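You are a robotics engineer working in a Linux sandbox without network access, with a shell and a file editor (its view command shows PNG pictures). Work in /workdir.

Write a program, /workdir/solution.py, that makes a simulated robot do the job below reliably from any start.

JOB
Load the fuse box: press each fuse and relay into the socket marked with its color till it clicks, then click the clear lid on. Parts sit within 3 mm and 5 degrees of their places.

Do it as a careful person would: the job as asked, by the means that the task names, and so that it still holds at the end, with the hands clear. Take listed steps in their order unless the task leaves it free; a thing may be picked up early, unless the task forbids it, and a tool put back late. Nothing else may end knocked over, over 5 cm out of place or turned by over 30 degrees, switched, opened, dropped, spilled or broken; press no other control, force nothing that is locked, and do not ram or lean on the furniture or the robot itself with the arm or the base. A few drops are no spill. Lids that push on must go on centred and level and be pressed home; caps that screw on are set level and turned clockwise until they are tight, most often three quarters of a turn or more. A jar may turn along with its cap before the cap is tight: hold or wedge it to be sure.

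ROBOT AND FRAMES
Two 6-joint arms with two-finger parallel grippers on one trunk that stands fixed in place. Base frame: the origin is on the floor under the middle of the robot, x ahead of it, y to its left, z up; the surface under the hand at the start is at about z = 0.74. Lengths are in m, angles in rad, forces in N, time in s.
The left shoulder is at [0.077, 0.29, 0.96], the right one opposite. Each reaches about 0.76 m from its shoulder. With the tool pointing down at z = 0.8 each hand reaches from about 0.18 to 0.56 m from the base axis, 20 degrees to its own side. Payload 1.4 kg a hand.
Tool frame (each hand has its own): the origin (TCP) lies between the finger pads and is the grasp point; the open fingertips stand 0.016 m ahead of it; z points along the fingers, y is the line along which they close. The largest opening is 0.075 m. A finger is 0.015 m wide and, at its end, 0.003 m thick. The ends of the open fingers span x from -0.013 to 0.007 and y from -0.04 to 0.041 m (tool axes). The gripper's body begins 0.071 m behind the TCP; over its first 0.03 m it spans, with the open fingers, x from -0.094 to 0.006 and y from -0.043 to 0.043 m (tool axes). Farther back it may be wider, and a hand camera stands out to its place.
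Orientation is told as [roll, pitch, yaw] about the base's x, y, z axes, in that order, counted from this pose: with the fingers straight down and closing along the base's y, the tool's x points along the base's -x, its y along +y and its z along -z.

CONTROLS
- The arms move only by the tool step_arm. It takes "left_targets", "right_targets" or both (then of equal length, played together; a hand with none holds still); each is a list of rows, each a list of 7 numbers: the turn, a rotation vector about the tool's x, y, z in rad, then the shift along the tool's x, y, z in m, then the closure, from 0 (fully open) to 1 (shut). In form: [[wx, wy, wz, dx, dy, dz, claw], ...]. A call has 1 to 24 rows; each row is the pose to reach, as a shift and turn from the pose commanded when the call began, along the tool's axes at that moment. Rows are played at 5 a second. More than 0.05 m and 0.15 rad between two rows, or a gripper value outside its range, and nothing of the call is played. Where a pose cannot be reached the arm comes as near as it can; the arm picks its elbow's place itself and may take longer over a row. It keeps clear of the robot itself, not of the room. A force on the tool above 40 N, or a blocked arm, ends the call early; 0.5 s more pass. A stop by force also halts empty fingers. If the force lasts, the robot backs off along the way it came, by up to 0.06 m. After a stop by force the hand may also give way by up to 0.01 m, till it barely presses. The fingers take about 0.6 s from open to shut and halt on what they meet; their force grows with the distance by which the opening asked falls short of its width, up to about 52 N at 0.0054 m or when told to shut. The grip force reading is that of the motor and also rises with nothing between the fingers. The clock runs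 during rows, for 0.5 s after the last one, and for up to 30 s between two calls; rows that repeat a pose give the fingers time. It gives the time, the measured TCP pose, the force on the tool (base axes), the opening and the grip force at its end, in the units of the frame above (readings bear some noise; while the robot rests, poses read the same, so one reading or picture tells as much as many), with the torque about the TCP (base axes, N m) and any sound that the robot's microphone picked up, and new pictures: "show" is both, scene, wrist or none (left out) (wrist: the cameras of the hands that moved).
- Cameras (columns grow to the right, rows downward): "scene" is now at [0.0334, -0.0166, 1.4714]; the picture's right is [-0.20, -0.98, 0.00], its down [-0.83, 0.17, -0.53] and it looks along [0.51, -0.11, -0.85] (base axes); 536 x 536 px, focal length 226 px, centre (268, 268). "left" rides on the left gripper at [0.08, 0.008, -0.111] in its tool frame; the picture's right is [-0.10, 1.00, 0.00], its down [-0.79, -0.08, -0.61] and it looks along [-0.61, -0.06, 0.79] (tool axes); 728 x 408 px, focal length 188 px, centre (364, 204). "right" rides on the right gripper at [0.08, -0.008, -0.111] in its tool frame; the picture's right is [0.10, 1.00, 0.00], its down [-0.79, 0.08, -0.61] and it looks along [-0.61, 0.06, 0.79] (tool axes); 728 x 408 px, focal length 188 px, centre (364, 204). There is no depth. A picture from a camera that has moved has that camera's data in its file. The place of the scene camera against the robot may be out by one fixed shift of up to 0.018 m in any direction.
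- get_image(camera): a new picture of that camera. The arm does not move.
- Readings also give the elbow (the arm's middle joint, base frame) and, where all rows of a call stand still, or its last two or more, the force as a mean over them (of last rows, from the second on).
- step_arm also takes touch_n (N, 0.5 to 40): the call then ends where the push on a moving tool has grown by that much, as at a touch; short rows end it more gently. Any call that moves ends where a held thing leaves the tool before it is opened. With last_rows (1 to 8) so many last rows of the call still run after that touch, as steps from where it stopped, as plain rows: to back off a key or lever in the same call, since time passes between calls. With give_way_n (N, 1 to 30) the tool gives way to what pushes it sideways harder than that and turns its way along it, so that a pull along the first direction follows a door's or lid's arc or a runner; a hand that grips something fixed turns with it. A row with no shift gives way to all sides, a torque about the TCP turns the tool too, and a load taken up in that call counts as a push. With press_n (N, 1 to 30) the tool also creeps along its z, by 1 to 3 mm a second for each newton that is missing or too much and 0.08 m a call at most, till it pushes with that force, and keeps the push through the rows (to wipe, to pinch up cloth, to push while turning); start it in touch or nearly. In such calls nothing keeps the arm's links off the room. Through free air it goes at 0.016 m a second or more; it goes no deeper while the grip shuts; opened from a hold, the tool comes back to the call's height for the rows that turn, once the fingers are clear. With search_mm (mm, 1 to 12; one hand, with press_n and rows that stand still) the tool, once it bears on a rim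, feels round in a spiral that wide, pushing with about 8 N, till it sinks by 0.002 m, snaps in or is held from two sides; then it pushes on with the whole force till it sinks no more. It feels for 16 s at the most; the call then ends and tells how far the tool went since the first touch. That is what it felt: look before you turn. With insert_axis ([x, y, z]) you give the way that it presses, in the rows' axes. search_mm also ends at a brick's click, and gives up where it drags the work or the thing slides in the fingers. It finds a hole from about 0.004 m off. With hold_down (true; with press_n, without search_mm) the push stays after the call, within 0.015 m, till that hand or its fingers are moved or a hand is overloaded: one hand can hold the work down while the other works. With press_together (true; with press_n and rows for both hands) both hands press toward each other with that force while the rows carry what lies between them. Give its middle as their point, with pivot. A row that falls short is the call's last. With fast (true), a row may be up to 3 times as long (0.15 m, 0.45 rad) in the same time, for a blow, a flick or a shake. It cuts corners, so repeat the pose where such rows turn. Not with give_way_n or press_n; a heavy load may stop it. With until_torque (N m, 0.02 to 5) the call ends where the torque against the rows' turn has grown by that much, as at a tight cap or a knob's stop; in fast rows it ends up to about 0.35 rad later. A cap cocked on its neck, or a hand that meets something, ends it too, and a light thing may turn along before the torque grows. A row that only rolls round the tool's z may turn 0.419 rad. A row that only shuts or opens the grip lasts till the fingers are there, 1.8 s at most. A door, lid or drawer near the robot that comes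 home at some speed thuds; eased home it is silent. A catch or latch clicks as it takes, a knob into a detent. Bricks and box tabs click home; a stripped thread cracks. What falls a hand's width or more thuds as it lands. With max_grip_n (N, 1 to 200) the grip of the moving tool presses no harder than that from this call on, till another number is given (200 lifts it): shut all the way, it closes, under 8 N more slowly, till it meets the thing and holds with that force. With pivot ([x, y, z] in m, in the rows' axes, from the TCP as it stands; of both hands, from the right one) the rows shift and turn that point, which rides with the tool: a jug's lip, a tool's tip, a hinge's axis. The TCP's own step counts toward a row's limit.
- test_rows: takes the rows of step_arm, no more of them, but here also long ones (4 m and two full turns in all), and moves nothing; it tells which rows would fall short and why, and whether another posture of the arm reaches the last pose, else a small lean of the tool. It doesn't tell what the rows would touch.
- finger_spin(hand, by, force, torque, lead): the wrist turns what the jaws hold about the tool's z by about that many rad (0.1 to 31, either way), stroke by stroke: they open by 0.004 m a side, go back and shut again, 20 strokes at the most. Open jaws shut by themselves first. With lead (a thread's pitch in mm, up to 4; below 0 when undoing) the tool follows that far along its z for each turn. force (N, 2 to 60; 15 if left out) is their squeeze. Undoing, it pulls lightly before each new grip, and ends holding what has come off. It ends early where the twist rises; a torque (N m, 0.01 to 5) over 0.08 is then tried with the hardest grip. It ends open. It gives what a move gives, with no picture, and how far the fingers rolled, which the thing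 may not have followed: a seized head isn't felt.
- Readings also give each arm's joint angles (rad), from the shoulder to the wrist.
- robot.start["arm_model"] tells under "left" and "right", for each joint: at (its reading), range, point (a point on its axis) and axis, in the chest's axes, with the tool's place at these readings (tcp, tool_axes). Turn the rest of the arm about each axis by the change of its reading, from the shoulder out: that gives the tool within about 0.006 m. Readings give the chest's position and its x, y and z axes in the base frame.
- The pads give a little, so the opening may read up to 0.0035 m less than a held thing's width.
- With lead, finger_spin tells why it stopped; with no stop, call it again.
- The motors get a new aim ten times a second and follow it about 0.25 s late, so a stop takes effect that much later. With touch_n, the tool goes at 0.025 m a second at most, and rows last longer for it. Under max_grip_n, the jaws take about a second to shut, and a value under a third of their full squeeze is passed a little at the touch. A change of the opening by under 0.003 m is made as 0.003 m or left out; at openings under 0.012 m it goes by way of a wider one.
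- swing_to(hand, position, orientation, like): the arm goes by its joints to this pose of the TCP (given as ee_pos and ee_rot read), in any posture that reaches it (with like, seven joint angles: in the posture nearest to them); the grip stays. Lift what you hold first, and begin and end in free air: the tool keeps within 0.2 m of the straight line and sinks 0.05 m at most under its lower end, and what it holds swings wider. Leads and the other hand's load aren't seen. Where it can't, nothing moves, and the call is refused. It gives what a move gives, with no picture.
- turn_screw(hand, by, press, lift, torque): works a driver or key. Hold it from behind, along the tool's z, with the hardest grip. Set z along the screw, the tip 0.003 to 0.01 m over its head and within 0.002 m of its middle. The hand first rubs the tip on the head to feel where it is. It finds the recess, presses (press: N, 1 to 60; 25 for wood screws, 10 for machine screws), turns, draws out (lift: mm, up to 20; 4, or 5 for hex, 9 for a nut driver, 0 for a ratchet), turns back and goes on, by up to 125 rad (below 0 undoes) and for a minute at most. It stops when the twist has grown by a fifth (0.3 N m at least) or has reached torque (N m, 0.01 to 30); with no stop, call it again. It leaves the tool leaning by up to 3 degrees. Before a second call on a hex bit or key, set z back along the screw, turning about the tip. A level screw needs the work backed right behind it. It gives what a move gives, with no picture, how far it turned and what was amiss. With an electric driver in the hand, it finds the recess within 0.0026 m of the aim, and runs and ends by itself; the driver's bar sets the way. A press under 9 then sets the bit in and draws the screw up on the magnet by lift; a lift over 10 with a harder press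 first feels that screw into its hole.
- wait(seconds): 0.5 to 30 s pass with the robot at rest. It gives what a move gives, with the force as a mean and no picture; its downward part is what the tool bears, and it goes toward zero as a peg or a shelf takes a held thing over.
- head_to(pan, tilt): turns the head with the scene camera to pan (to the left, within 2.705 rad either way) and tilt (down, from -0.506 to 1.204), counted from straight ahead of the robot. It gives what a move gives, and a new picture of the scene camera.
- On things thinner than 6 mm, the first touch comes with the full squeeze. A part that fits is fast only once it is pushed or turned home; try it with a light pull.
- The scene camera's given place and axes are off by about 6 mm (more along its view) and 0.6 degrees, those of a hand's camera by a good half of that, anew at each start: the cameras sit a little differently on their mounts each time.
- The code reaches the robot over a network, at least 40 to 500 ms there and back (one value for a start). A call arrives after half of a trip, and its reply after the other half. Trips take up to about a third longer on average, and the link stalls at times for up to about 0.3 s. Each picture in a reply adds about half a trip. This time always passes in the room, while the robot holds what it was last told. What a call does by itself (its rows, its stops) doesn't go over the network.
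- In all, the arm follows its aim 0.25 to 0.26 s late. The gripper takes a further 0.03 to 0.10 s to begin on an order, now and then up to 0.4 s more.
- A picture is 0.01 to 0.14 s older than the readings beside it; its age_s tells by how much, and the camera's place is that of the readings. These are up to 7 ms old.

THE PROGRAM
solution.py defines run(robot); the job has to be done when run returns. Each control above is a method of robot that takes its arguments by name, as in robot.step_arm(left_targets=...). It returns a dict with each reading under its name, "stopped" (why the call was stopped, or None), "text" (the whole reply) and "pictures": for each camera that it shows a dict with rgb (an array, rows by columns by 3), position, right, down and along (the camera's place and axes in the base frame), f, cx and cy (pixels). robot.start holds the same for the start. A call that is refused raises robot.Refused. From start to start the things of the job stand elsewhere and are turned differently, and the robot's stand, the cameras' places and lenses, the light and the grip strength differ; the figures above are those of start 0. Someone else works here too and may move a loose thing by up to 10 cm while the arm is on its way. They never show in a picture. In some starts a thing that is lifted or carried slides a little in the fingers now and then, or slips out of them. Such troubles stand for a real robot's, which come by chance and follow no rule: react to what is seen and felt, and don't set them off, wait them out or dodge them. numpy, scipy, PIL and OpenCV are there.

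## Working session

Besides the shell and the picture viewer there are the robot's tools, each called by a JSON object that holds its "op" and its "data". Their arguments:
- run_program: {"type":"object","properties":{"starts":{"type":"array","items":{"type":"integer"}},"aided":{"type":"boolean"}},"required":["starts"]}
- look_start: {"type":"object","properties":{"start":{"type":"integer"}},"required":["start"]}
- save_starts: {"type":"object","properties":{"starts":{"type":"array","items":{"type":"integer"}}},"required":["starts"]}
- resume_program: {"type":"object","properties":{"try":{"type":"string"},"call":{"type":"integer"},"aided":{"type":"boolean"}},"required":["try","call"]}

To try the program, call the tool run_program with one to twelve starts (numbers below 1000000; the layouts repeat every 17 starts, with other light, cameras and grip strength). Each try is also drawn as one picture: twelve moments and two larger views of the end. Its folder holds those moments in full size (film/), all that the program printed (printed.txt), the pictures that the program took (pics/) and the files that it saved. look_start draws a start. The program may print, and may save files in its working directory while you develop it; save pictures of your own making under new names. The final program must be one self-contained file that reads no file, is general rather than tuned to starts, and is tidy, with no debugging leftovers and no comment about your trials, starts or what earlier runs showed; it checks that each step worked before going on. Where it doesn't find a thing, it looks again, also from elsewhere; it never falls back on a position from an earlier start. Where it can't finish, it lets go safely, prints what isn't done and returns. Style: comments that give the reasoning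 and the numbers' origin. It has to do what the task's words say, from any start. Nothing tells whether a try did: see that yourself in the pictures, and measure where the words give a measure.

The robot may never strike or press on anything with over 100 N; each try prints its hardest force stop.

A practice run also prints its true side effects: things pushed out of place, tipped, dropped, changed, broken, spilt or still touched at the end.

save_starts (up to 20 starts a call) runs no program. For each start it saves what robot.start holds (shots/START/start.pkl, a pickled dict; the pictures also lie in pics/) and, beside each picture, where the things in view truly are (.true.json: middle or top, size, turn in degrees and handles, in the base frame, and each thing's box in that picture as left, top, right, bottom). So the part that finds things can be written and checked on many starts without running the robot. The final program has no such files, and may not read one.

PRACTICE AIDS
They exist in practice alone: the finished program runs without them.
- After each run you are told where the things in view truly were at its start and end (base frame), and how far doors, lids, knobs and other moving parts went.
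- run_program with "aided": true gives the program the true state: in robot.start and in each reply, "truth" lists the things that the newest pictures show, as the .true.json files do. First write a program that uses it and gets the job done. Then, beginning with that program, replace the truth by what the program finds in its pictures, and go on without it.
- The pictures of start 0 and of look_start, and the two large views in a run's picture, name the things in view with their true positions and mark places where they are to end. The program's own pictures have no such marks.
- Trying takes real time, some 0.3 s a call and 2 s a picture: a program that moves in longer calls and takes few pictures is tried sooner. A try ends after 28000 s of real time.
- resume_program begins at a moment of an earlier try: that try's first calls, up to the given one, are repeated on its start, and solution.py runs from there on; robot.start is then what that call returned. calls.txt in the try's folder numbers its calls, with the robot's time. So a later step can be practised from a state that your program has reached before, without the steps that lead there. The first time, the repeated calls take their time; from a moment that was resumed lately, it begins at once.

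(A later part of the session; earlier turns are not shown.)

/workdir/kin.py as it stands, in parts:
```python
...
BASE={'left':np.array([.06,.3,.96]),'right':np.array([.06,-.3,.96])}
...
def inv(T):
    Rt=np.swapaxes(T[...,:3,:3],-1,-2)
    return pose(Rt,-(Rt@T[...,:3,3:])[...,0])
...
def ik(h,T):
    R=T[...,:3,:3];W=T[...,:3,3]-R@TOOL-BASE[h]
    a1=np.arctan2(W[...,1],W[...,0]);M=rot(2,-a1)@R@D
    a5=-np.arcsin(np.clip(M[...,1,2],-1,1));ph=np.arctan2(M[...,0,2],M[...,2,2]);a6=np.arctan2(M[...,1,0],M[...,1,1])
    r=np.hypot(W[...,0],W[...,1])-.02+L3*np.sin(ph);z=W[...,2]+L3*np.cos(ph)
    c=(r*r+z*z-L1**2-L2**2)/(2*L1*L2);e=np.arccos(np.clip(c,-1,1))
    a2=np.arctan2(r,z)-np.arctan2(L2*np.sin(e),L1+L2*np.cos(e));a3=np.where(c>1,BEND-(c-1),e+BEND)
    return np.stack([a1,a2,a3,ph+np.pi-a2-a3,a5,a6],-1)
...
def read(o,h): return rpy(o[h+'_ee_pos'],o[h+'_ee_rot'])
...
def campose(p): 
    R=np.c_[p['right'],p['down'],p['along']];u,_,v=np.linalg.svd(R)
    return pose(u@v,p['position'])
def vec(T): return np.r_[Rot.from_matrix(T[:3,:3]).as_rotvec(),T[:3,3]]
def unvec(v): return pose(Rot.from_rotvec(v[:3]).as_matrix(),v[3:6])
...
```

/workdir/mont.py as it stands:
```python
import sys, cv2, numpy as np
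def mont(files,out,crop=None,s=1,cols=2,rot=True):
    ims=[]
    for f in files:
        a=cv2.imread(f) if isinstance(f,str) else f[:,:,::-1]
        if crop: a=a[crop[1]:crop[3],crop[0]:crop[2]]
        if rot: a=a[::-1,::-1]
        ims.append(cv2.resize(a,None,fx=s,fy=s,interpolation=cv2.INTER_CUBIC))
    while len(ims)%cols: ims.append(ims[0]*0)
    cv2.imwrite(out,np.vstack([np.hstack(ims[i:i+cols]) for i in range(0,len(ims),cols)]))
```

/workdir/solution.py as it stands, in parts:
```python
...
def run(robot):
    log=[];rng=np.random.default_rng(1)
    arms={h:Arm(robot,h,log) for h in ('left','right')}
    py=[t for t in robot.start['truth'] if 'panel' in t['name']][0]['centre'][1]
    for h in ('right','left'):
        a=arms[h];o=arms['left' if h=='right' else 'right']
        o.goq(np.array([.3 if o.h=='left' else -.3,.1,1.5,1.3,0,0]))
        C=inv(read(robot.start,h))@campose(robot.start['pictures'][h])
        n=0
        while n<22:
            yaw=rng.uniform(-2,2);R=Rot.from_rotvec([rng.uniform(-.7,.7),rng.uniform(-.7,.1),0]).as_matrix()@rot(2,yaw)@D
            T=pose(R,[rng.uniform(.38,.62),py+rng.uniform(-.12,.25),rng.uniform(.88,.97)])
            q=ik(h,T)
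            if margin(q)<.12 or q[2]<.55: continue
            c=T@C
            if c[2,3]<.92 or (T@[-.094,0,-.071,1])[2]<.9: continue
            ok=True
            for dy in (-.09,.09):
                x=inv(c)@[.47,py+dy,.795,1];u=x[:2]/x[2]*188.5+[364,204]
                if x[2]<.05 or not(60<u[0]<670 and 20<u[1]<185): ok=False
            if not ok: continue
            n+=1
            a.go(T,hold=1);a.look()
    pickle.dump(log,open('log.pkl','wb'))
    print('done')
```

{"op": "run_program", "data": {"starts": [0,2,9], "aided": true}}

```text
start 0: the program ran to its end; ended at 123 s after 92 calls; force stops 0; side effects: none; picture: runs/004_start0/film.png
truly, at the start (base frame, m): yellow maxi fuse middle [0.632, 0.178, 0.744], turned -154.0 degrees; green maxi fuse middle [0.441, 0.18, 0.744], turned 172.0 degrees; orange maxi fuse middle [0.651, -0.052, 0.759], turned 92.0 degrees; red maxi fuse middle [0.402, -0.043, 0.759], turned -167.0 degrees; blue maxi fuse middle [0.38, -0.193, 0.751], turned -164.0 degrees; brown maxi fuse middle [0.515, 0.058, 0.774], turned -90.0 degrees; white maxi fuse middle [0.372, 0.079, 0.757], turned 154.0 degrees; purple maxi fuse middle [0.501, 0.179, 0.744], turned 3.0 degrees; horn relay middle [0.597, 0.21, 0.754], turned 96.0 degrees; fan relay middle [0.617, -0.14, 0.769], turned -25.0 degrees; pump relay middle [0.656, 0.1, 0.769], turned 68.0 degrees; fuse box lid middle [0.516, -0.486, 0.786], turned 109.0 degrees; black fuse panel middle [0.505, -0.18, 0.775], turned -90.0 degrees; fuse box parts board middle [0.545, -0.18, 0.754], turned -90.0 degrees
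truly, at the end (base frame, m): yellow maxi fuse middle [0.632, 0.178, 0.744], turned -154.0 degrees; green maxi fuse middle [0.441, 0.18, 0.744], turned 172.0 degrees; orange maxi fuse middle [0.651, -0.052, 0.759], turned 92.0 degrees; red maxi fuse middle [0.402, -0.043, 0.759], turned -167.0 degrees; blue maxi fuse middle [0.38, -0.193, 0.751], turned -164.0 degrees; brown maxi fuse middle [0.515, 0.058, 0.774], turned -90.0 degrees; white maxi fuse middle [0.372, 0.079, 0.757], turned 154.0 degrees; purple maxi fuse middle [0.501, 0.179, 0.744], turned 3.0 degrees; horn relay middle [0.597, 0.21, 0.754], turned 96.0 degrees; fan relay middle [0.617, -0.14, 0.769], turned -25.0 degrees; pump relay middle [0.656, 0.1, 0.769], turned 68.0 degrees; fuse box lid middle [0.516, -0.486, 0.786], turned 109.0 degrees; fuse box parts board middle [0.545, -0.18, 0.754], turned -90.0 degrees; black fuse panel middle [0.505, -0.18, 0.775], turned -90.0 degrees; fuse box leaflet middle [0.81, -0.18, 0.873], turned -90.0 degrees
done

start 2: the program ran to its end; ended at 131 s after 92 calls; force stops 0; side effects: none; picture: runs/004_start2/film.png
truly, at the start (base frame, m): yellow maxi fuse middle [0.515, 0.195, 0.774], turned -90.0 degrees; green maxi fuse middle [0.341, 0.139, 0.744], turned -11.0 degrees; orange maxi fuse middle [0.658, -0.079, 0.759], turned -97.0 degrees; red maxi fuse middle [0.365, 0.129, 0.749], turned 179.0 degrees; blue maxi fuse middle [0.394, -0.059, 0.759], turned -168.0 degrees; brown maxi fuse middle [0.515, 0.158, 0.774], turned -90.0 degrees; white maxi fuse middle [0.38, 0.035, 0.752], turned 159.0 degrees; purple maxi fuse middle [0.521, 0.284, 0.744], turned 140.0 degrees; horn relay middle [0.69, 0.226, 0.769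], turned -7.0 degrees; fan relay middle [0.602, 0.041, 0.769], turned 23.0 degrees; pump relay middle [0.676, 0.168, 0.769], turned -54.0 degrees; fuse box lid middle [0.519, -0.433, 0.785], turned -114.0 degrees; black fuse panel middle [0.505, -0.08, 0.775], turned -90.0 degrees; fuse box parts board middle [0.545, -0.08, 0.754], turned -90.0 degrees
truly, at the end (base frame, m): yellow maxi fuse middle [0.515, 0.195, 0.774], turned -90.0 degrees; green maxi fuse middle [0.341, 0.139, 0.744], turned -11.0 degrees; orange maxi fuse middle [0.658, -0.079, 0.759], turned -97.0 degrees; red maxi fuse middle [0.365, 0.129, 0.749], turned 179.0 degrees; blue maxi fuse middle [0.394, -0.059, 0.759], turned -168.0 degrees; brown maxi fuse middle [0.515, 0.158, 0.774], turned -90.0 degrees; white maxi fuse middle [0.38, 0.035, 0.752], turned 159.0 degrees; purple maxi fuse middle [0.521, 0.284, 0.744], turned 140.0 degrees; horn relay middle [0.69, 0.226, 0.769], turned -7.0 degrees; fan relay middle [0.602, 0.041, 0.769], turned 23.0 degrees; pump relay middle [0.676, 0.168, 0.769], turned -54.0 degrees; fuse box lid middle [0.519, -0.433, 0.785], turned -114.0 degrees; black fuse panel middle [0.505, -0.08, 0.775], turned -90.0 degrees; fuse box parts board middle [0.545, -0.08, 0.754], turned -90.0 degrees; fuse box leaflet middle [0.81, -0.08, 0.873], turned -90.0 degrees
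done

start 9: the program ran to its end; ended at 135 s after 92 calls; force stops 0; side effects: none; picture: runs/004_start9/film.png
truly, at the start (base frame, m): yellow maxi fuse middle [0.515, 0.195, 0.774], turned -90.0 degrees; green maxi fuse middle [0.369, -0.026, 0.744], turned -110.0 degrees; orange maxi fuse middle [0.627, 0.045, 0.759], turned -49.0 degrees; red maxi fuse middle [0.359, 0.113, 0.744], turned -7.0 degrees; blue maxi fuse middle [0.376, 0.171, 0.744], turned -58.0 degrees; brown maxi fuse middle [0.651, 0.207, 0.759], turned 9.0 degrees; white maxi fuse middle [0.397, 0.064, 0.759], turned -165.0 degrees; horn relay middle [0.647, 0.151, 0.769], turned -100.0 degrees; fan relay middle [0.597, 0.12, 0.776], turned -90.0 degrees; pump relay middle [0.523, 0.31, 0.754], turned 82.0 degrees; fuse box lid middle [0.497, -0.365, 0.786], turned 79.0 degrees; black fuse panel middle [0.505, -0.08, 0.775], turned -90.0 degrees; fuse box parts board middle [0.545, -0.08, 0.754], turned -90.0 degrees
truly, at the end (base frame, m): yellow maxi fuse middle [0.515, 0.195, 0.774], turned -90.0 degrees; green maxi fuse middle [0.369, -0.026, 0.744], turned -110.0 degrees; orange maxi fuse middle [0.627, 0.045, 0.759], turned -49.0 degrees; red maxi fuse middle [0.359, 0.113, 0.744], turned -7.0 degrees; blue maxi fuse middle [0.376, 0.171, 0.744], turned -58.0 degrees; brown maxi fuse middle [0.651, 0.207, 0.759], turned 9.0 degrees; white maxi fuse middle [0.397, 0.064, 0.759], turned -165.0 degrees; purple maxi fuse middle [0.612, 0.278, 0.744], turned 8.0 degrees; horn relay middle [0.647, 0.151, 0.769], turned -100.0 degrees; fan relay middle [0.597, 0.12, 0.776], turned -90.0 degrees; pump relay middle [0.523, 0.31, 0.754], turned 82.0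 degrees; fuse box lid middle [0.497, -0.365, 0.786], turned 79.0 degrees; black fuse panel middle [0.505, -0.08, 0.775], turned -90.0 degrees; fuse box parts board middle [0.545, -0.08, 0.754], turned -90.0 degrees; fuse box leaflet middle [0.81, -0.08, 0.873], turned -90.0 degrees
done
```

```bash
cd /workdir; cat > /tmp/a.py <<'EOF'
import sys;sys.path.insert(0,'/workdir')
from kin import *;import pickle
np.set_printoptions(precision=1,suppress=True,linewidth=200)
for s in (0,2,9):
  log=pickle.load(open(f'runs/004_start{s}/log.pkl','rb'))
  for h in ('right','left'):
    E=[];S=[];Q=[];prev=None
    for e in log:
        if e['h']!=h or 'pic' not in e: continue
        qc=ik(h,e['cmd']);qm=ik(h,read(e['o'],h))
        if prev is not None: E.append(qm-qc);S.append(np.sign(qc-prev));Q.append(qm)
        prev=qc
    E=np.array(E)*1000;S=np.array(S)
    print(s,h)
    for j in range(6):
        p=E[S[:,j]>0,j];n=E[S[:,j]<0,j]
        print('  j%d +: %.1f sd %.1f   -: %.1f sd %.1f'%(j+1,np.median(p),p.std(),np.median(n),n.std()), (p[:8],n[:8]) if s==0 and h=='right' else '')
EOF
python3 /tmp/a.py
python3 -c "
from mont import *; import glob
f=sorted(glob.glob('runs/004_start2/pics/*right.png'))[1:4]+sorted(glob.glob('runs/004_start9/pics/*left.png'))[1:4]
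mont(f,'v/a.png',s=1,cols=2)
"
```

```text
0 right
  j1 +: -4.6 sd 2.3   -: 1.1 sd 4.0 (array([-3.9, -5.3, -5.3, -7.6, -5.8, -6.1, -2.1, -1.8]), array([ 1.1, -8.5, -1.3,  7.5,  3.7,  1.9,  4.3,  1. ]))
  j2 +: -16.0 sd 5.5   -: 8.7 sd 5.3 (array([-16.3, -11.7, -17.4, -30.8, -12.6, -18.1, -10.1, -15.7]), array([14.8, 17.8,  5. , 10.6, 11.5,  8.7,  5.4, 19.3]))
  j3 +: -2.7 sd 6.9   -: 13.1 sd 10.0 (array([-12.5,  -6.7,   1.6,   2.6,  -9.1,   1.2,  -3.9, -10.5]), array([14.3,  7.1, 18.9, 42.6, 11.4, 12. ,  6.9, 14.3]))
  j4 +: -13.4 sd 3.3   -: 8.8 sd 8.0 (array([ -9.7,  -7.5, -16.9, -15.1, -15.9, -11.9, -12.8, -14.9]), array([ 16.6, -12.2,  -0.7,  11.1,   8.8,  11.3,   6.7,   8.9]))
  j5 +: -8.9 sd 2.0   -: 9.8 sd 2.6 (array([ -9.8,  -6.7, -10.7, -13.6, -10.6, -10. ,  -7.8,  -8. ]), array([11.3, 13.7, 13.3, 12.6,  7.6,  9. ,  9.4, 10.8]))
  j6 +: -4.4 sd 4.3   -: 8.1 sd 2.0 (array([  3.4,  -4.8,  -4. , -11. ,  -8.2, -10.5,  -2. ,  -3.8]), array([ 6.2, 11.4,  5.9,  8.1,  5.8,  9.3,  9.9,  9.4]))
0 left
  j1 +: -3.1 sd 1.9   -: 3.3 sd 2.3 
  j2 +: -15.9 sd 6.0   -: 20.1 sd 3.2 
  j3 +: -4.1 sd 6.1   -: 12.4 sd 8.5 
  j4 +: -8.6 sd 6.0   -: 4.1 sd 4.3 
  j5 +: -8.4 sd 2.1   -: 8.8 sd 2.1 
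  j6 +: -7.8 sd 3.3   -: 5.7 sd 2.3 
2 right
  j1 +: -4.1 sd 1.8   -: 3.6 sd 1.2 
  j2 +: -12.1 sd 4.2   -: 14.0 sd 4.2 
  j3 +: -7.8 sd 5.1   -: 12.2 sd 5.4 
  j4 +: -10.0 sd 4.3   -: 10.7 sd 5.0 
  j5 +: -7.4 sd 3.5   -: 8.4 sd 3.2 
  j6 +: -8.1 sd 2.6   -: 5.6 sd 2.3 
2 left
  j1 +: -3.8 sd 1.6   -: 3.2 sd 1.8 
  j2 +: -14.3 sd 3.5   -: 15.9 sd 2.6 
  j3 +: -7.2 sd 2.3   -: 8.9 sd 6.3 
  j4 +: -9.2 sd 4.7   -: 9.9 sd 4.4 
  j5 +: -7.5 sd 3.2   -: 10.3 sd 2.7 
  j6 +: -7.7 sd 2.3   -: 7.4 sd 2.4 
9 right
  j1 +: -3.8 sd 2.2   -: 6.2 sd 1.7 
  j2 +: -12.0 sd 6.2   -: 11.2 sd 4.0 
  j3 +: -4.8 sd 4.9   -: 9.0 sd 12.9 
  j4 +: -11.5 sd 8.5   -: 11.5 sd 5.1 
  j5 +: -10.6 sd 2.2   -: 8.4 sd 2.8 
  j6 +: -6.9 sd 2.5   -: 5.1 sd 3.9 
9 left
  j1 +: -4.6 sd 2.4   -: 2.2 sd 1.3 
  j2 +: -14.4 sd 4.6   -: 14.9 sd 4.6 
  j3 +: -6.7 sd 2.8   -: 10.0 sd 14.4 
  j4 +: -9.3 sd 9.0   -: 8.0 sd 4.8 
  j5 +: -7.2 sd 2.5   -: 10.0 sd 2.9 
  j6 +: -4.9 sd 2.6   -: 7.1 sd 3.5 
```

View /workdir/v/a.png

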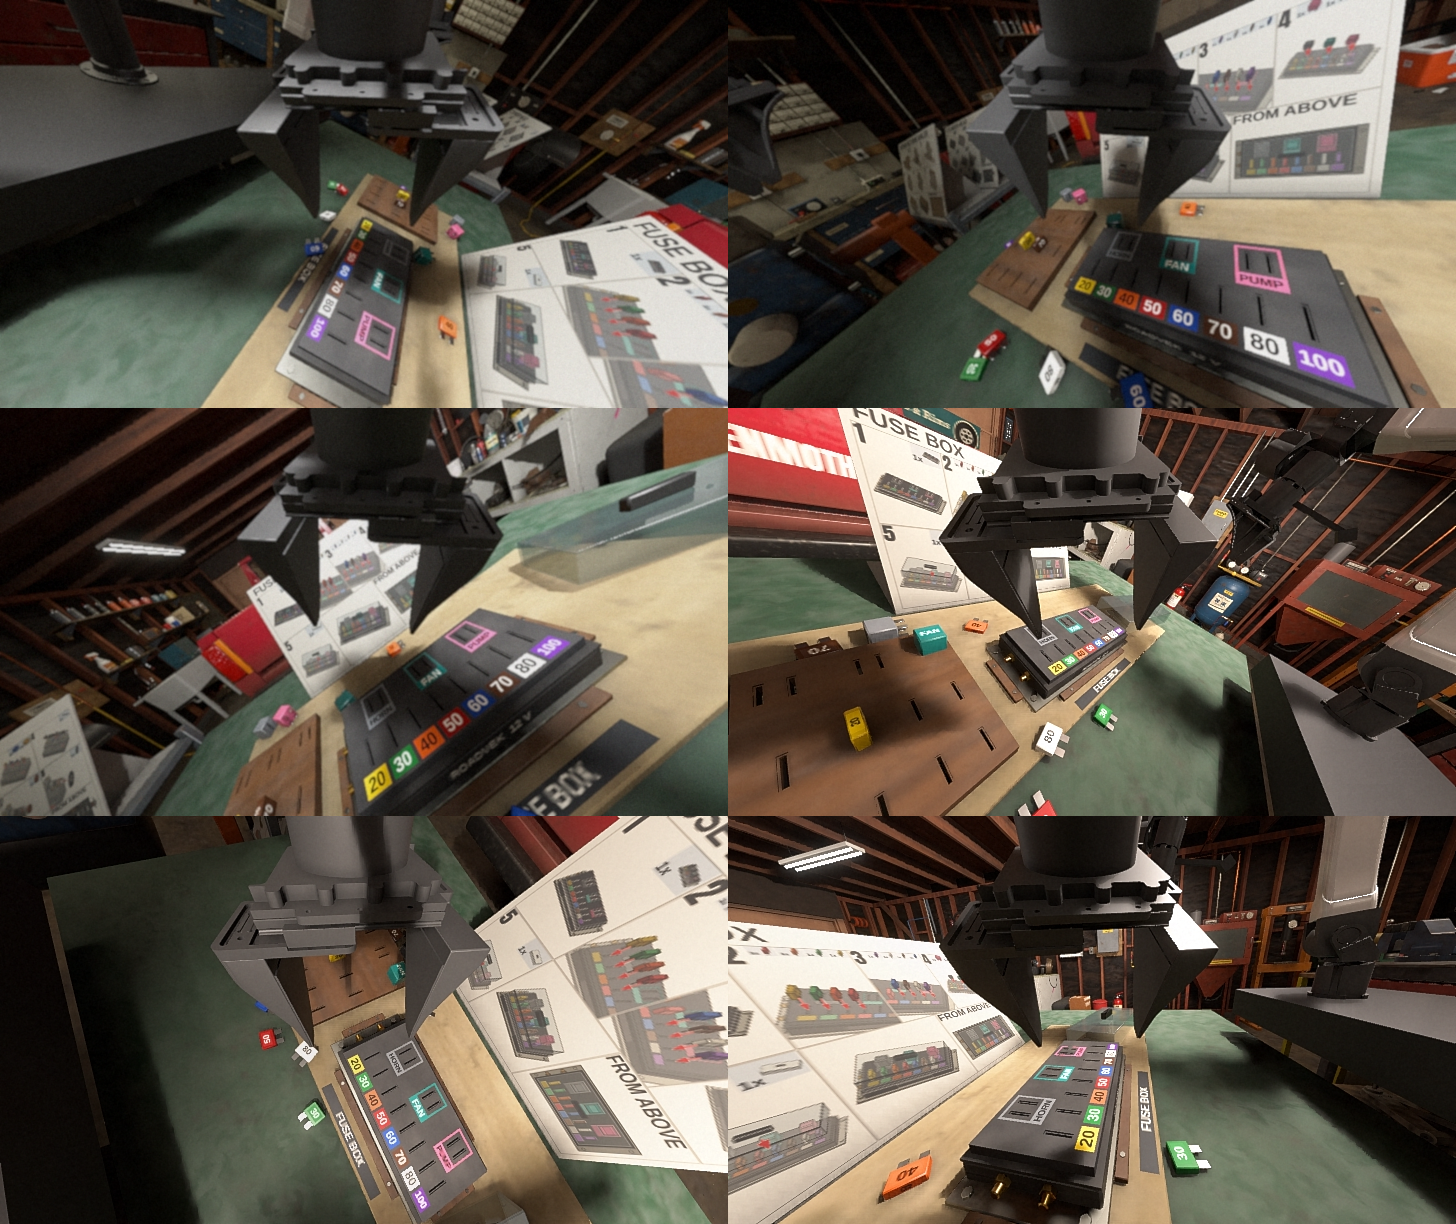

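```bash
cd /workdir; cat > /tmp/b.py <<'EOF'
import sys;sys.path.insert(0,'/workdir')
from kin import *;import pickle,cv2
from scipy.optimize import least_squares
np.set_printoptions(precision=4,suppress=True,linewidth=200)
log=pickle.load(open('runs/003_start0/log.pkl','rb'))
p=log[1][1]['pictures']['right']
def uv(X,Y): return [600-(X-940+.5)/2, 290-(Y+.5)/2]
pts=np.array([uv(*a) for a in [(1078,275),(1145,282),(1102,320),(1031,311),(1659,345),(1737,354),(1766,414),(1680,404),(1378,152),(1452,158),(1451,229),(1362,222),(1601,172),(1630,248)]])
def model(g):
    pitch=.026;w,l,fx0,fx1,fw,rp=g
    y0=3.5*pitch
    return np.array([[l,y0+w/2,0],[l,y0-w/2,0],[0,y0-w/2,0],[0,y0+w/2,0],[l,-y0+w/2,0],[l,-y0-w/2,0],[0,-y0-w/2,0],[0,-y0+w/2,0],[fx1,fw/2,0],[fx1,-fw/2,0],[fx0,-fw/2,0],[fx0,fw/2,0],[fx1,-rp-fw/2,0],[fx0,-rp-fw/2,0]])+[.455,-.18,.795]
C0=campose(p)
def proj(C,X):
    x=(X-C[:3,3])@C[:3,:3];return x[...,:2]/x[...,2:]*188.5+[364,204]
r=least_squares(lambda v:(proj(C0@unvec(v[:6]),model(v[6:]))-pts).ravel(),np.r_[np.zeros(6),.022,.02,.05,.1,.036,.07])
print(r.x,np.abs(r.fun).max());C=C0@unvec(r.x[:6]);print(C0[:3,3],C[:3,3])
s=5000;xs=.58-np.arange(int(.17*s))/s;ys=-.02-np.arange(int(.32*s))/s
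X=np.stack(np.broadcast_arrays(xs[:,None],ys[None],.795),-1);u=proj(C,X).astype(np.float32)-.5
im=cv2.remap(p['rgb'][:,:,::-1],u[...,0],u[...,1],cv2.INTER_CUBIC).copy()
for x in np.arange(.42,.58,.01):
    r_=int(round((.58-x)*s));cv2.line(im,(0,r_),(20,r_),(0,255,255));cv2.putText(im,'%d'%round((x-.505)*1000),(22,r_+4),0,.45,(0,255,255))
for y in np.arange(-.33,-.02,.01):
    c=int(round((-.02-y)*s));cv2.line(im,(c,0),(c,20),(0,255,255));cv2.putText(im,'%d'%round((y+.18)*1000),(c-12,34),0,.45,(0,255,255))
cv2.imwrite('v/a.png',im)
EOF
python3 /tmp/b.py
```

```text
[ 0.0254  0.001  -0.0342 -0.0028 -0.0041  0.0005  0.0219  0.0152  0.0522  0.0974  0.0347  0.0676] 2.167234133999159
[ 0.409  -0.1863  0.9044] [ 0.4072 -0.1893  0.9008]
```

View /workdir/v/a.png

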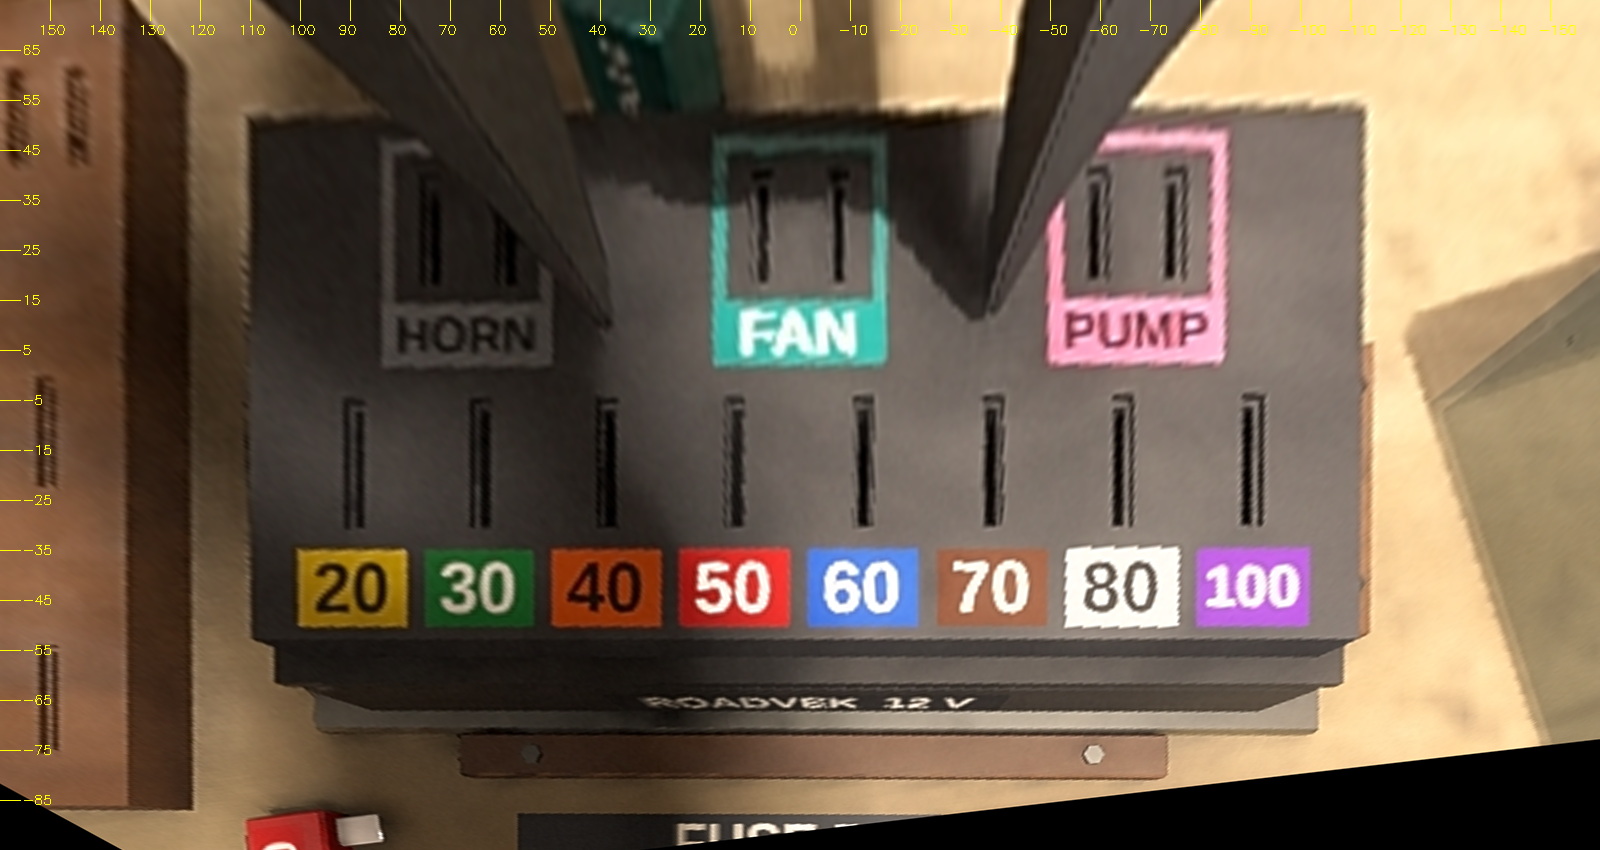

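```bash
cd /workdir; cat > loc.py <<'EOF'
from kin import *
import cv2
from scipy.optimize import least_squares
from scipy import ndimage as ndi
LAB=np.array([[215,175,25],[35,140,60],[215,85,20],[215,35,35],[60,110,235],[130,75,50],[245,245,240],[160,70,215],[150,150,155],[40,190,175],[240,110,170]],float)
G0=dict(pitch=.026,w=.022,l0=-.050,l1=-.0348,f0=.002,f1=.048,fw=.0345,rp=.067,i0=.016,i1=.045,iw=.0285)
def rect_edges(x0,x1,y0,y1,n,sign,col):
    out=[]
    for t in (np.arange(n)+.5)/n*.8+.1:
        out+=[(x0,y0+t*(y1-y0),sign,0,col),(x1,y0+t*(y1-y0),-sign,0,col),(x0+t*(x1-x0),y0,0,sign,col),(x0+t*(x1-x0),y1,0,-sign,col)]
    return out
def edges(g):
    e=[]
    for i in range(8):
        y=(3.5-i)*g['pitch'];e+=rect_edges(g['l0'],g['l1'],y-g['w']/2,y+g['w']/2,4,1,i)
    for k in range(3):
        y=(1-k)*g['rp'];e+=rect_edges(g['f0'],g['f1'],y-g['fw']/2,y+g['fw']/2,7,1,8+k)
        e+=rect_edges(g['i0'],g['i1'],y-g['iw']/2,y+g['iw']/2,7,-1,8+k)
    e=np.array(e);z=np.zeros(len(e))
    return np.c_[e[:,:2],z],np.c_[e[:,2:4],z],e[:,4].astype(int)
K0=np.array([188.5,364,204,0.])
def proj(C,X,K=K0):
    x=(X-C[:3,3])@C[:3,:3];x=x[...,:2]/np.maximum(x[...,2:],1e-3)
    return x*(1+K[3]*(x*x).sum(-1,keepdims=True))*K[0]+K[1:3]
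def samp(im,u):
    sh=u.shape[:-1];u=(u.reshape(-1,2)-.5).astype(np.float32);n=len(u);m=-n%1000
    u=np.r_[u,np.zeros((m,2),np.float32)].reshape(-1,1000,2)
    return cv2.remap(im,u,None,cv2.INTER_LINEAR).reshape(n+m,-1)[:n].reshape(sh+(-1,))
def measure(im,C,X,N,col,L):
    u=proj(C,X);t=proj(C,X+1e-4*np.cross(N,[0,0,1]))-u;t/=np.linalg.norm(t,axis=1,keepdims=True)
    n=np.c_[-t[:,1],t[:,0]];n*=np.sign(((proj(C,X+1e-4*N)-u)*n).sum(1))[:,None]
    s=np.arange(-L-1,L+1.01,.25);P=samp(im,u[:,None]+s[:,None]*n[:,None])
    d=LAB[col]-50;d=d/np.linalg.norm(d,axis=1,keepdims=True)
    v=(P*d[:,None]).sum(-1);g=ndi.gaussian_filter1d(v,2.,axis=1,order=1)*4
    k=np.clip((g*np.exp(-.5*(s/L)**2)).argmax(1),1,len(s)-2);i=np.arange(len(u))
    k=np.clip(np.where(g[i,k+1]>g[i,k],k+1,np.where(g[i,k-1]>g[i,k],k-1,k)),1,len(s)-2)
    a,b,c=g[i,k-1],g[i,k],g[i,k+1];off=s[k]+.25*np.clip(.5*(a-c)/np.minimum(a-2*b+c,-1e-6),-1,1)
    ok=(b>8)&(abs(off)<L)&(u[:,0]>4)&(u[:,0]<724)&(u[:,1]>4)&(u[:,1]<404)
    return u+off[:,None]*n,n,ok
def coarse(im,C):
    rng=np.random.default_rng(0);P=[];c=[]
    for i in range(8):
        for dx,dy in [(-.0055,-.009),(.0055,-.009),(-.0055,.009),(.0055,.009),(-.006,0),(.006,0)]: P.append([-.0424+dx,(3.5-i)*.026+dy,0]);c.append(LAB[i])
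        for dx in (-.03,-.018,-.006): P.append([dx,(3.5-i)*.026-.006,0]);c.append([60,60,60])
    for k in range(3):
        for dx,dy in [(.003,0),(.0145,0),(.009,.015),(.009,-.015),(.03,.0157),(.03,-.0157),(.0465,0)]: P.append([dx,(1-k)*.067+dy,0]);c.append(LAB[8+k])
        for dx,dy in [(.03,0),(.03,.026),(.03,-.026)]: P.append([dx,(1-k)*.067+dy,0]);c.append([60,60,60])
    P=np.array(P);c=np.array(c,float);c-=c.mean(0);c/=np.linalg.norm(c)
    b=cv2.GaussianBlur(im,(0,0),1.2);best=np.zeros(6);sd=np.r_[[.06]*3,[.008]*3]
    Pc=(P-C[:3,3])@C[:3,:3]
    for it in range(9):
        V=best+rng.normal(size=(12000 if it==0 else 800,6))*sd;V[0]=best
        x=(Pc[None]-V[:,None,3:])@Rot.from_rotvec(V[:,:3]).as_matrix()
        v=samp(b,x[...,:2]/x[...,2:]*188.5+[364,204]);v-=v.mean(1,keepdims=True)
        sc=(v*c).sum((1,2))/(np.linalg.norm(v,axis=(1,2))+1e-6);best=V[sc.argmax()];sd=sd*(.35 if it==0 else .75)
    return C@unvec(best),sc.max()
def locate(rgb,C,g=G0):
    im=rgb.astype(np.float32);C,sc=coarse(im,C);X,N,col=edges(g)
    for L in (3,2,1.5,1.5):
        m,n,ok=measure(im,C,X,N,col,L)
        r=least_squares(lambda v:((proj(C@unvec(v),X[ok])-m[ok])*n[ok]).sum(1),np.zeros(6),loss='cauchy',f_scale=.3,x_scale=[1,1,1,.1,.1,.1]);C=C@unvec(r.x)
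    inl=abs(r.fun)<.7;ok[ok]=inl
    return C,sc,(m,n,ok),r.fun[inl].std()
EOF
cat > /tmp/c.py <<'EOF'
import sys;sys.path.insert(0,'/workdir')
from loc import *;import pickle
out=[]
for s,py in ((0,-.18),(2,-.08),(9,-.08)):
  log=pickle.load(open(f'runs/004_start{s}/log.pkl','rb'))
  for e in log:
    if 'pic' not in e: continue
    h=e['h'];p=e['pic']['pictures'][h];C0=campose(p);C0[:3,3]-=[.505,py,.795]
    C,sc,m,sd=locate(p['rgb'],C0)
    out.append(dict(s=s,h=h,py=py,C0=C0,C=C,sc=sc,m=m,sd=sd,rgb=p['rgb'],T=read(e['o'],h),cmd=e['cmd']))
pickle.dump(out,open('/tmp/loc.pkl','wb'))
for s in (0,2,9):
  for h in BASE:
    o=[e for e in out if e['s']==s and e['h']==h]
    print(s,h,'sc',' '.join('%d'%(e['sc']*100) for e in o));print('   n',' '.join('%d'%e['m'][2].sum() for e in o),'sd',np.median([e['sd'] for e in o]).round(2))
    print('   deg',' '.join('%.1f'%np.degrees(np.linalg.norm(vec(inv(e['C0'])@e['C'])[:3])) for e in o))
EOF
time python3 /tmp/c.py
```

```text
0 left sc 71 63 69 69 69 70 65 64 72 73 75 68 67 74 62 70 69 77 75 69 67 66
   n 219 195 224 198 216 210 193 174 213 214 225 225 207 218 203 214 217 217 233 197 199 169 sd 0.3
   deg 2.0 2.2 1.1 1.4 1.7 1.4 1.9 1.1 1.7 1.7 1.3 1.6 1.3 1.6 1.1 1.7 1.8 1.3 1.6 1.7 2.1 1.6
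0 right sc 65 81 72 77 66 75 67 83 68 65 77 70 89 60 69 78 67 93 92 81 92 73
   n 234 249 248 252 221 245 237 243 241 233 262 222 222 232 226 242 244 256 242 222 235 213 sd 0.3
   deg 1.9 1.7 2.3 1.7 1.8 2.0 2.2 2.3 2.5 2.1 2.4 1.2 2.7 1.7 1.0 3.0 2.1 2.6 3.3 1.8 3.1 2.9
2 left sc 81 92 85 79 91 88 90 90 81 87 80 90 75 75 76 71 90 88 75 83 90 89
   n 223 231 219 230 229 208 215 245 205 223 197 208 219 217 234 215 243 208 216 218 228 229 sd 0.33
   deg 2.1 1.1 1.2 1.0 1.1 0.9 1.0 1.6 1.7 1.7 1.0 1.4 1.2 1.2 0.9 1.6 1.5 0.7 1.3 1.3 1.8 1.4
2 right sc 67 78 70 60 61 73 74 68 63 76 72 79 49 69 74 63 91 73 66 75 69 56
   n 181 191 140 185 153 179 197 199 162 206 167 211 198 157 189 180 190 173 158 193 191 183 sd 0.31
   deg 1.0 1.3 5.0 1.0 1.5 1.3 1.5 2.4 1.4 1.5 2.1 2.1 2.4 1.0 2.0 2.4 1.9 1.9 2.1 1.5 2.2 1.1
9 left sc 79 92 87 78 92 85 91 91 84 85 84 90 74 74 75 75 70 91 89 72 83 91
   n 236 251 227 259 259 226 249 244 235 218 236 241 235 243 244 246 239 236 237 235 234 249 sd 0.3
   deg 1.3 1.3 1.5 1.3 1.4 1.4 1.4 1.6 1.3 1.4 1.5 1.3 1.5 1.5 1.6 1.5 1.4 1.4 1.7 1.8 1.5 1.0
9 right sc 66 77 71 61 59 74 72 69 68 64 77 65 75 49 67 73 60 91 65 63 72 52
   n 229 224 243 258 213 216 230 232 226 211 252 215 216 228 215 237 243 235 199 204 222 246 sd 0.29
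   deg 3.9 3.8 4.6 4.6 3.5 4.1 4.1 4.3 3.6 3.8 3.8 4.6 3.9 4.6 4.5 3.7 3.8 3.6 3.8 4.2 3.6 4.6
real	0m29.816s
user	0m28.782s
sys	0m2.239s
```

```bash
cd /workdir; cat > /tmp/d.py <<'EOF'
import sys;sys.path.insert(0,'/workdir')
from loc import *;import pickle
np.set_printoptions(precision=4,suppress=True,linewidth=200)
out=pickle.load(open('/tmp/loc.pkl','rb'))
keys=['w','l0','l1','f0','f1','fw','rp','i0','i1','iw']
def ba(o,freeK):
    g=dict(G0);K=K0.copy();Cs=[e['C'] for e in o]
    for it in range(6):
        def res(e,C,g,K,X):
            m,n,ok=e['m'];return ((proj(C,X[ok],K)-m[ok])*n[ok]).sum(1)
        X=edges(g)[0];Xs=[edges({**g,k:g[k]+1e-5})[0] for k in keys]
        A=0;B=0;st=[];rr=[]
        for e,C in zip(o,Cs):
            r=res(e,C,g,K,X);w=1/np.sqrt(1+(r/.3)**2);rr.append(r)
            Jc=np.array([(res(e,C@unvec(d*1e-6),g,K,X)-r)/1e-6 for d in np.eye(6)]).T*w[:,None]
            Jg=np.array([(res(e,C,g,K,x)-r)/1e-5 for x in Xs]+[(res(e,C,g,K+d*1e-4,X)-r)/1e-4*freeK for d in np.eye(4)]).T*w[:,None]
            Pi=np.linalg.pinv(Jc);Jr=Jg-Jc@(Pi@Jg);A=A+Jr.T@Jr;B=B+Jr.T@(r*w);st.append((Pi,Jg,r*w))
        pr=np.diag([1e2]*10+[1e-6]*4);pr[1,1]=1e10
        d=-np.linalg.solve(A+pr,B)
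        for k,x in zip(keys,d): g[k]+=x
        K=K+d[10:]
        Cs=[C@unvec(-Pi@(r+Jg@d)) for C,(Pi,Jg,r) in zip(Cs,st)]
    return g,K,np.concatenate(rr).std()
for s in (0,2,9):
  for h in BASE:
    o=[e for e in out if e['s']==s and e['h']==h and e['m'][2].sum()>170]
    for fk_ in (0,1):
        g,K,sd=ba(o,fk_);print(s,h,np.array([g[k] for k in keys])*1000,K,round(sd,3))
EOF
time python3 /tmp/d.py
```

```text
0 left [ 22.7414 -50.     -34.1733   2.9603  49.6707  35.6825  67.3271  16.6454  45.3453  28.5432] [188.5 364.  204.    0. ] 0.276
0 left [ 22.7503 -50.     -34.195    2.7988  49.2436  35.624   67.1596  16.4163  44.9377  28.4716] [190.2748 364.7026 206.281   -0.0022] 0.273
0 right [ 22.6814 -50.     -34.0204   2.7103  48.7609  35.2275  67.4034  15.8354  45.2734  29.2658] [188.5 364.  204.    0. ] 0.199
0 right [ 22.6844 -50.     -34.0187   2.7033  48.7331  35.2233  67.3833  15.8247  45.2487  29.2638] [188.3151 364.1091 203.577   -0.0014] 0.198
2 left [ 22.6973 -50.     -34.1061   3.2103  50.1484  35.7575  67.3569  16.8342  45.8285  28.524 ] [188.5 364.  204.    0. ] 0.289
2 left [ 22.73   -50.     -34.118    3.0345  49.643   35.6798  67.1526  16.5823  45.3515  28.4214] [190.7948 364.2802 205.3366  -0.0028] 0.288
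2 right [ 22.6647 -50.     -34.8932   2.8286  49.7389  35.7888  67.3633  16.7817  45.2963  28.3183] [188.5 364.  204.    0. ] 0.268
2 right [ 22.6705 -50.     -34.8541   2.8212  49.6341  35.726   67.2326  16.7558  45.1859  28.2707] [189.7717 364.1567 203.6617  -0.0008] 0.263
9 left [ 22.5815 -50.     -34.0555   2.7543  48.8258  35.2496  67.3917  15.7934  45.3195  29.2082] [188.5 364.  204.    0. ] 0.24
9 left [ 22.5873 -50.     -34.0616   2.6852  48.6059  35.2072  67.2944  15.6887  45.1142  29.169 ] [189.6888 364.0461 204.8832  -0.0014] 0.239
9 right [ 22.7177 -50.     -34.0049   2.6951  48.8382  35.2846  67.391   15.9022  45.2403  29.1404] [188.5 364.  204.    0. ] 0.212
9 right [ 22.7182 -50.     -34.016    2.6413  48.6886  35.2658  67.3354  15.828   45.0996  29.1188] [188.9346 364.4166 204.2113  -0.0009] 0.21
real	0m2.920s
user	0m2.943s
sys	0m0.153s
```

```bash
cd /workdir; sed -i 's/^G0=.*/G0=dict(pitch=.027,w=.0235,l0=-.0520,l1=-.0354,f0=.0027,f1=.0504,fw=.0366,rp=.070,i0=.0163,i1=.0468,iw=.0303)/' loc.py
sed -i 's/P=np.array(P);c=np.array(c,float)/P=np.array(P)*1.0385;c=np.array(c,float)/' loc.py
python3 /tmp/c.py >/dev/null
cat > /tmp/e.py <<'EOF'
import sys;sys.path.insert(0,'/workdir')
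from loc import *;import pickle
out=pickle.load(open('/tmp/loc.pkl','rb'))
def ortho(o,z,x0,x1,y0,y1,s,name,step=.01):
    xs=x1-(np.arange(int((x1-x0)*s))+.5)/s;ys=y1-(np.arange(int((y1-y0)*s))+.5)/s
    X=np.stack(np.broadcast_arrays(xs[:,None],ys[None],z),-1);ims=[]
    for e in o:
        u=proj(e['C'],X);im=samp(e['rgb'].astype(np.float32),u)
        bad=(u[...,0]<1)|(u[...,0]>727)|(u[...,1]<1)|(u[...,1]>190);im[bad]=np.nan;ims.append(im)
    im=np.nan_to_num(np.nanmedian(ims,0));im=((im/255)**.7*255).astype(np.uint8)[:,:,::-1].copy()
    for x in np.arange(np.ceil(x0/step)*step,x1,step):
        r_=int(round((x1-x)*s));cv2.line(im,(0,r_),(20,r_),(0,255,255));cv2.putText(im,'%d'%round(x*1000),(22,r_+4),0,.45,(0,255,255))
    for y in np.arange(np.ceil(y0/step)*step,y1,step):
        c=int(round((y1-y)*s));cv2.line(im,(c,0),(c,20),(0,255,255));cv2.putText(im,'%d'%round(y*1000),(c-12,34),0,.45,(0,255,255))
    cv2.imwrite(name,im);return im
if __name__=='__main__':
  o=[e for e in out if e['s'] in(0,9) and e['m'][2].sum()>200 and e['C'][2,3]<.2]
  print(len(o))
  ortho(o[:30],0,-.07,.07,-.13,.13,5000,'v/a.png')
  o=[e for e in out if e['s'] in(0,9) and e['m'][2].sum()>200]
  ortho(o,-.04,-.13,.21,-.36,.36,2000,'v/b.png',.02)
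EOF
python3 /tmp/e.py 2>/dev/null
```

```text
bash:  1224 Killed                     python3 /tmp/e.py 2> /dev/null
```

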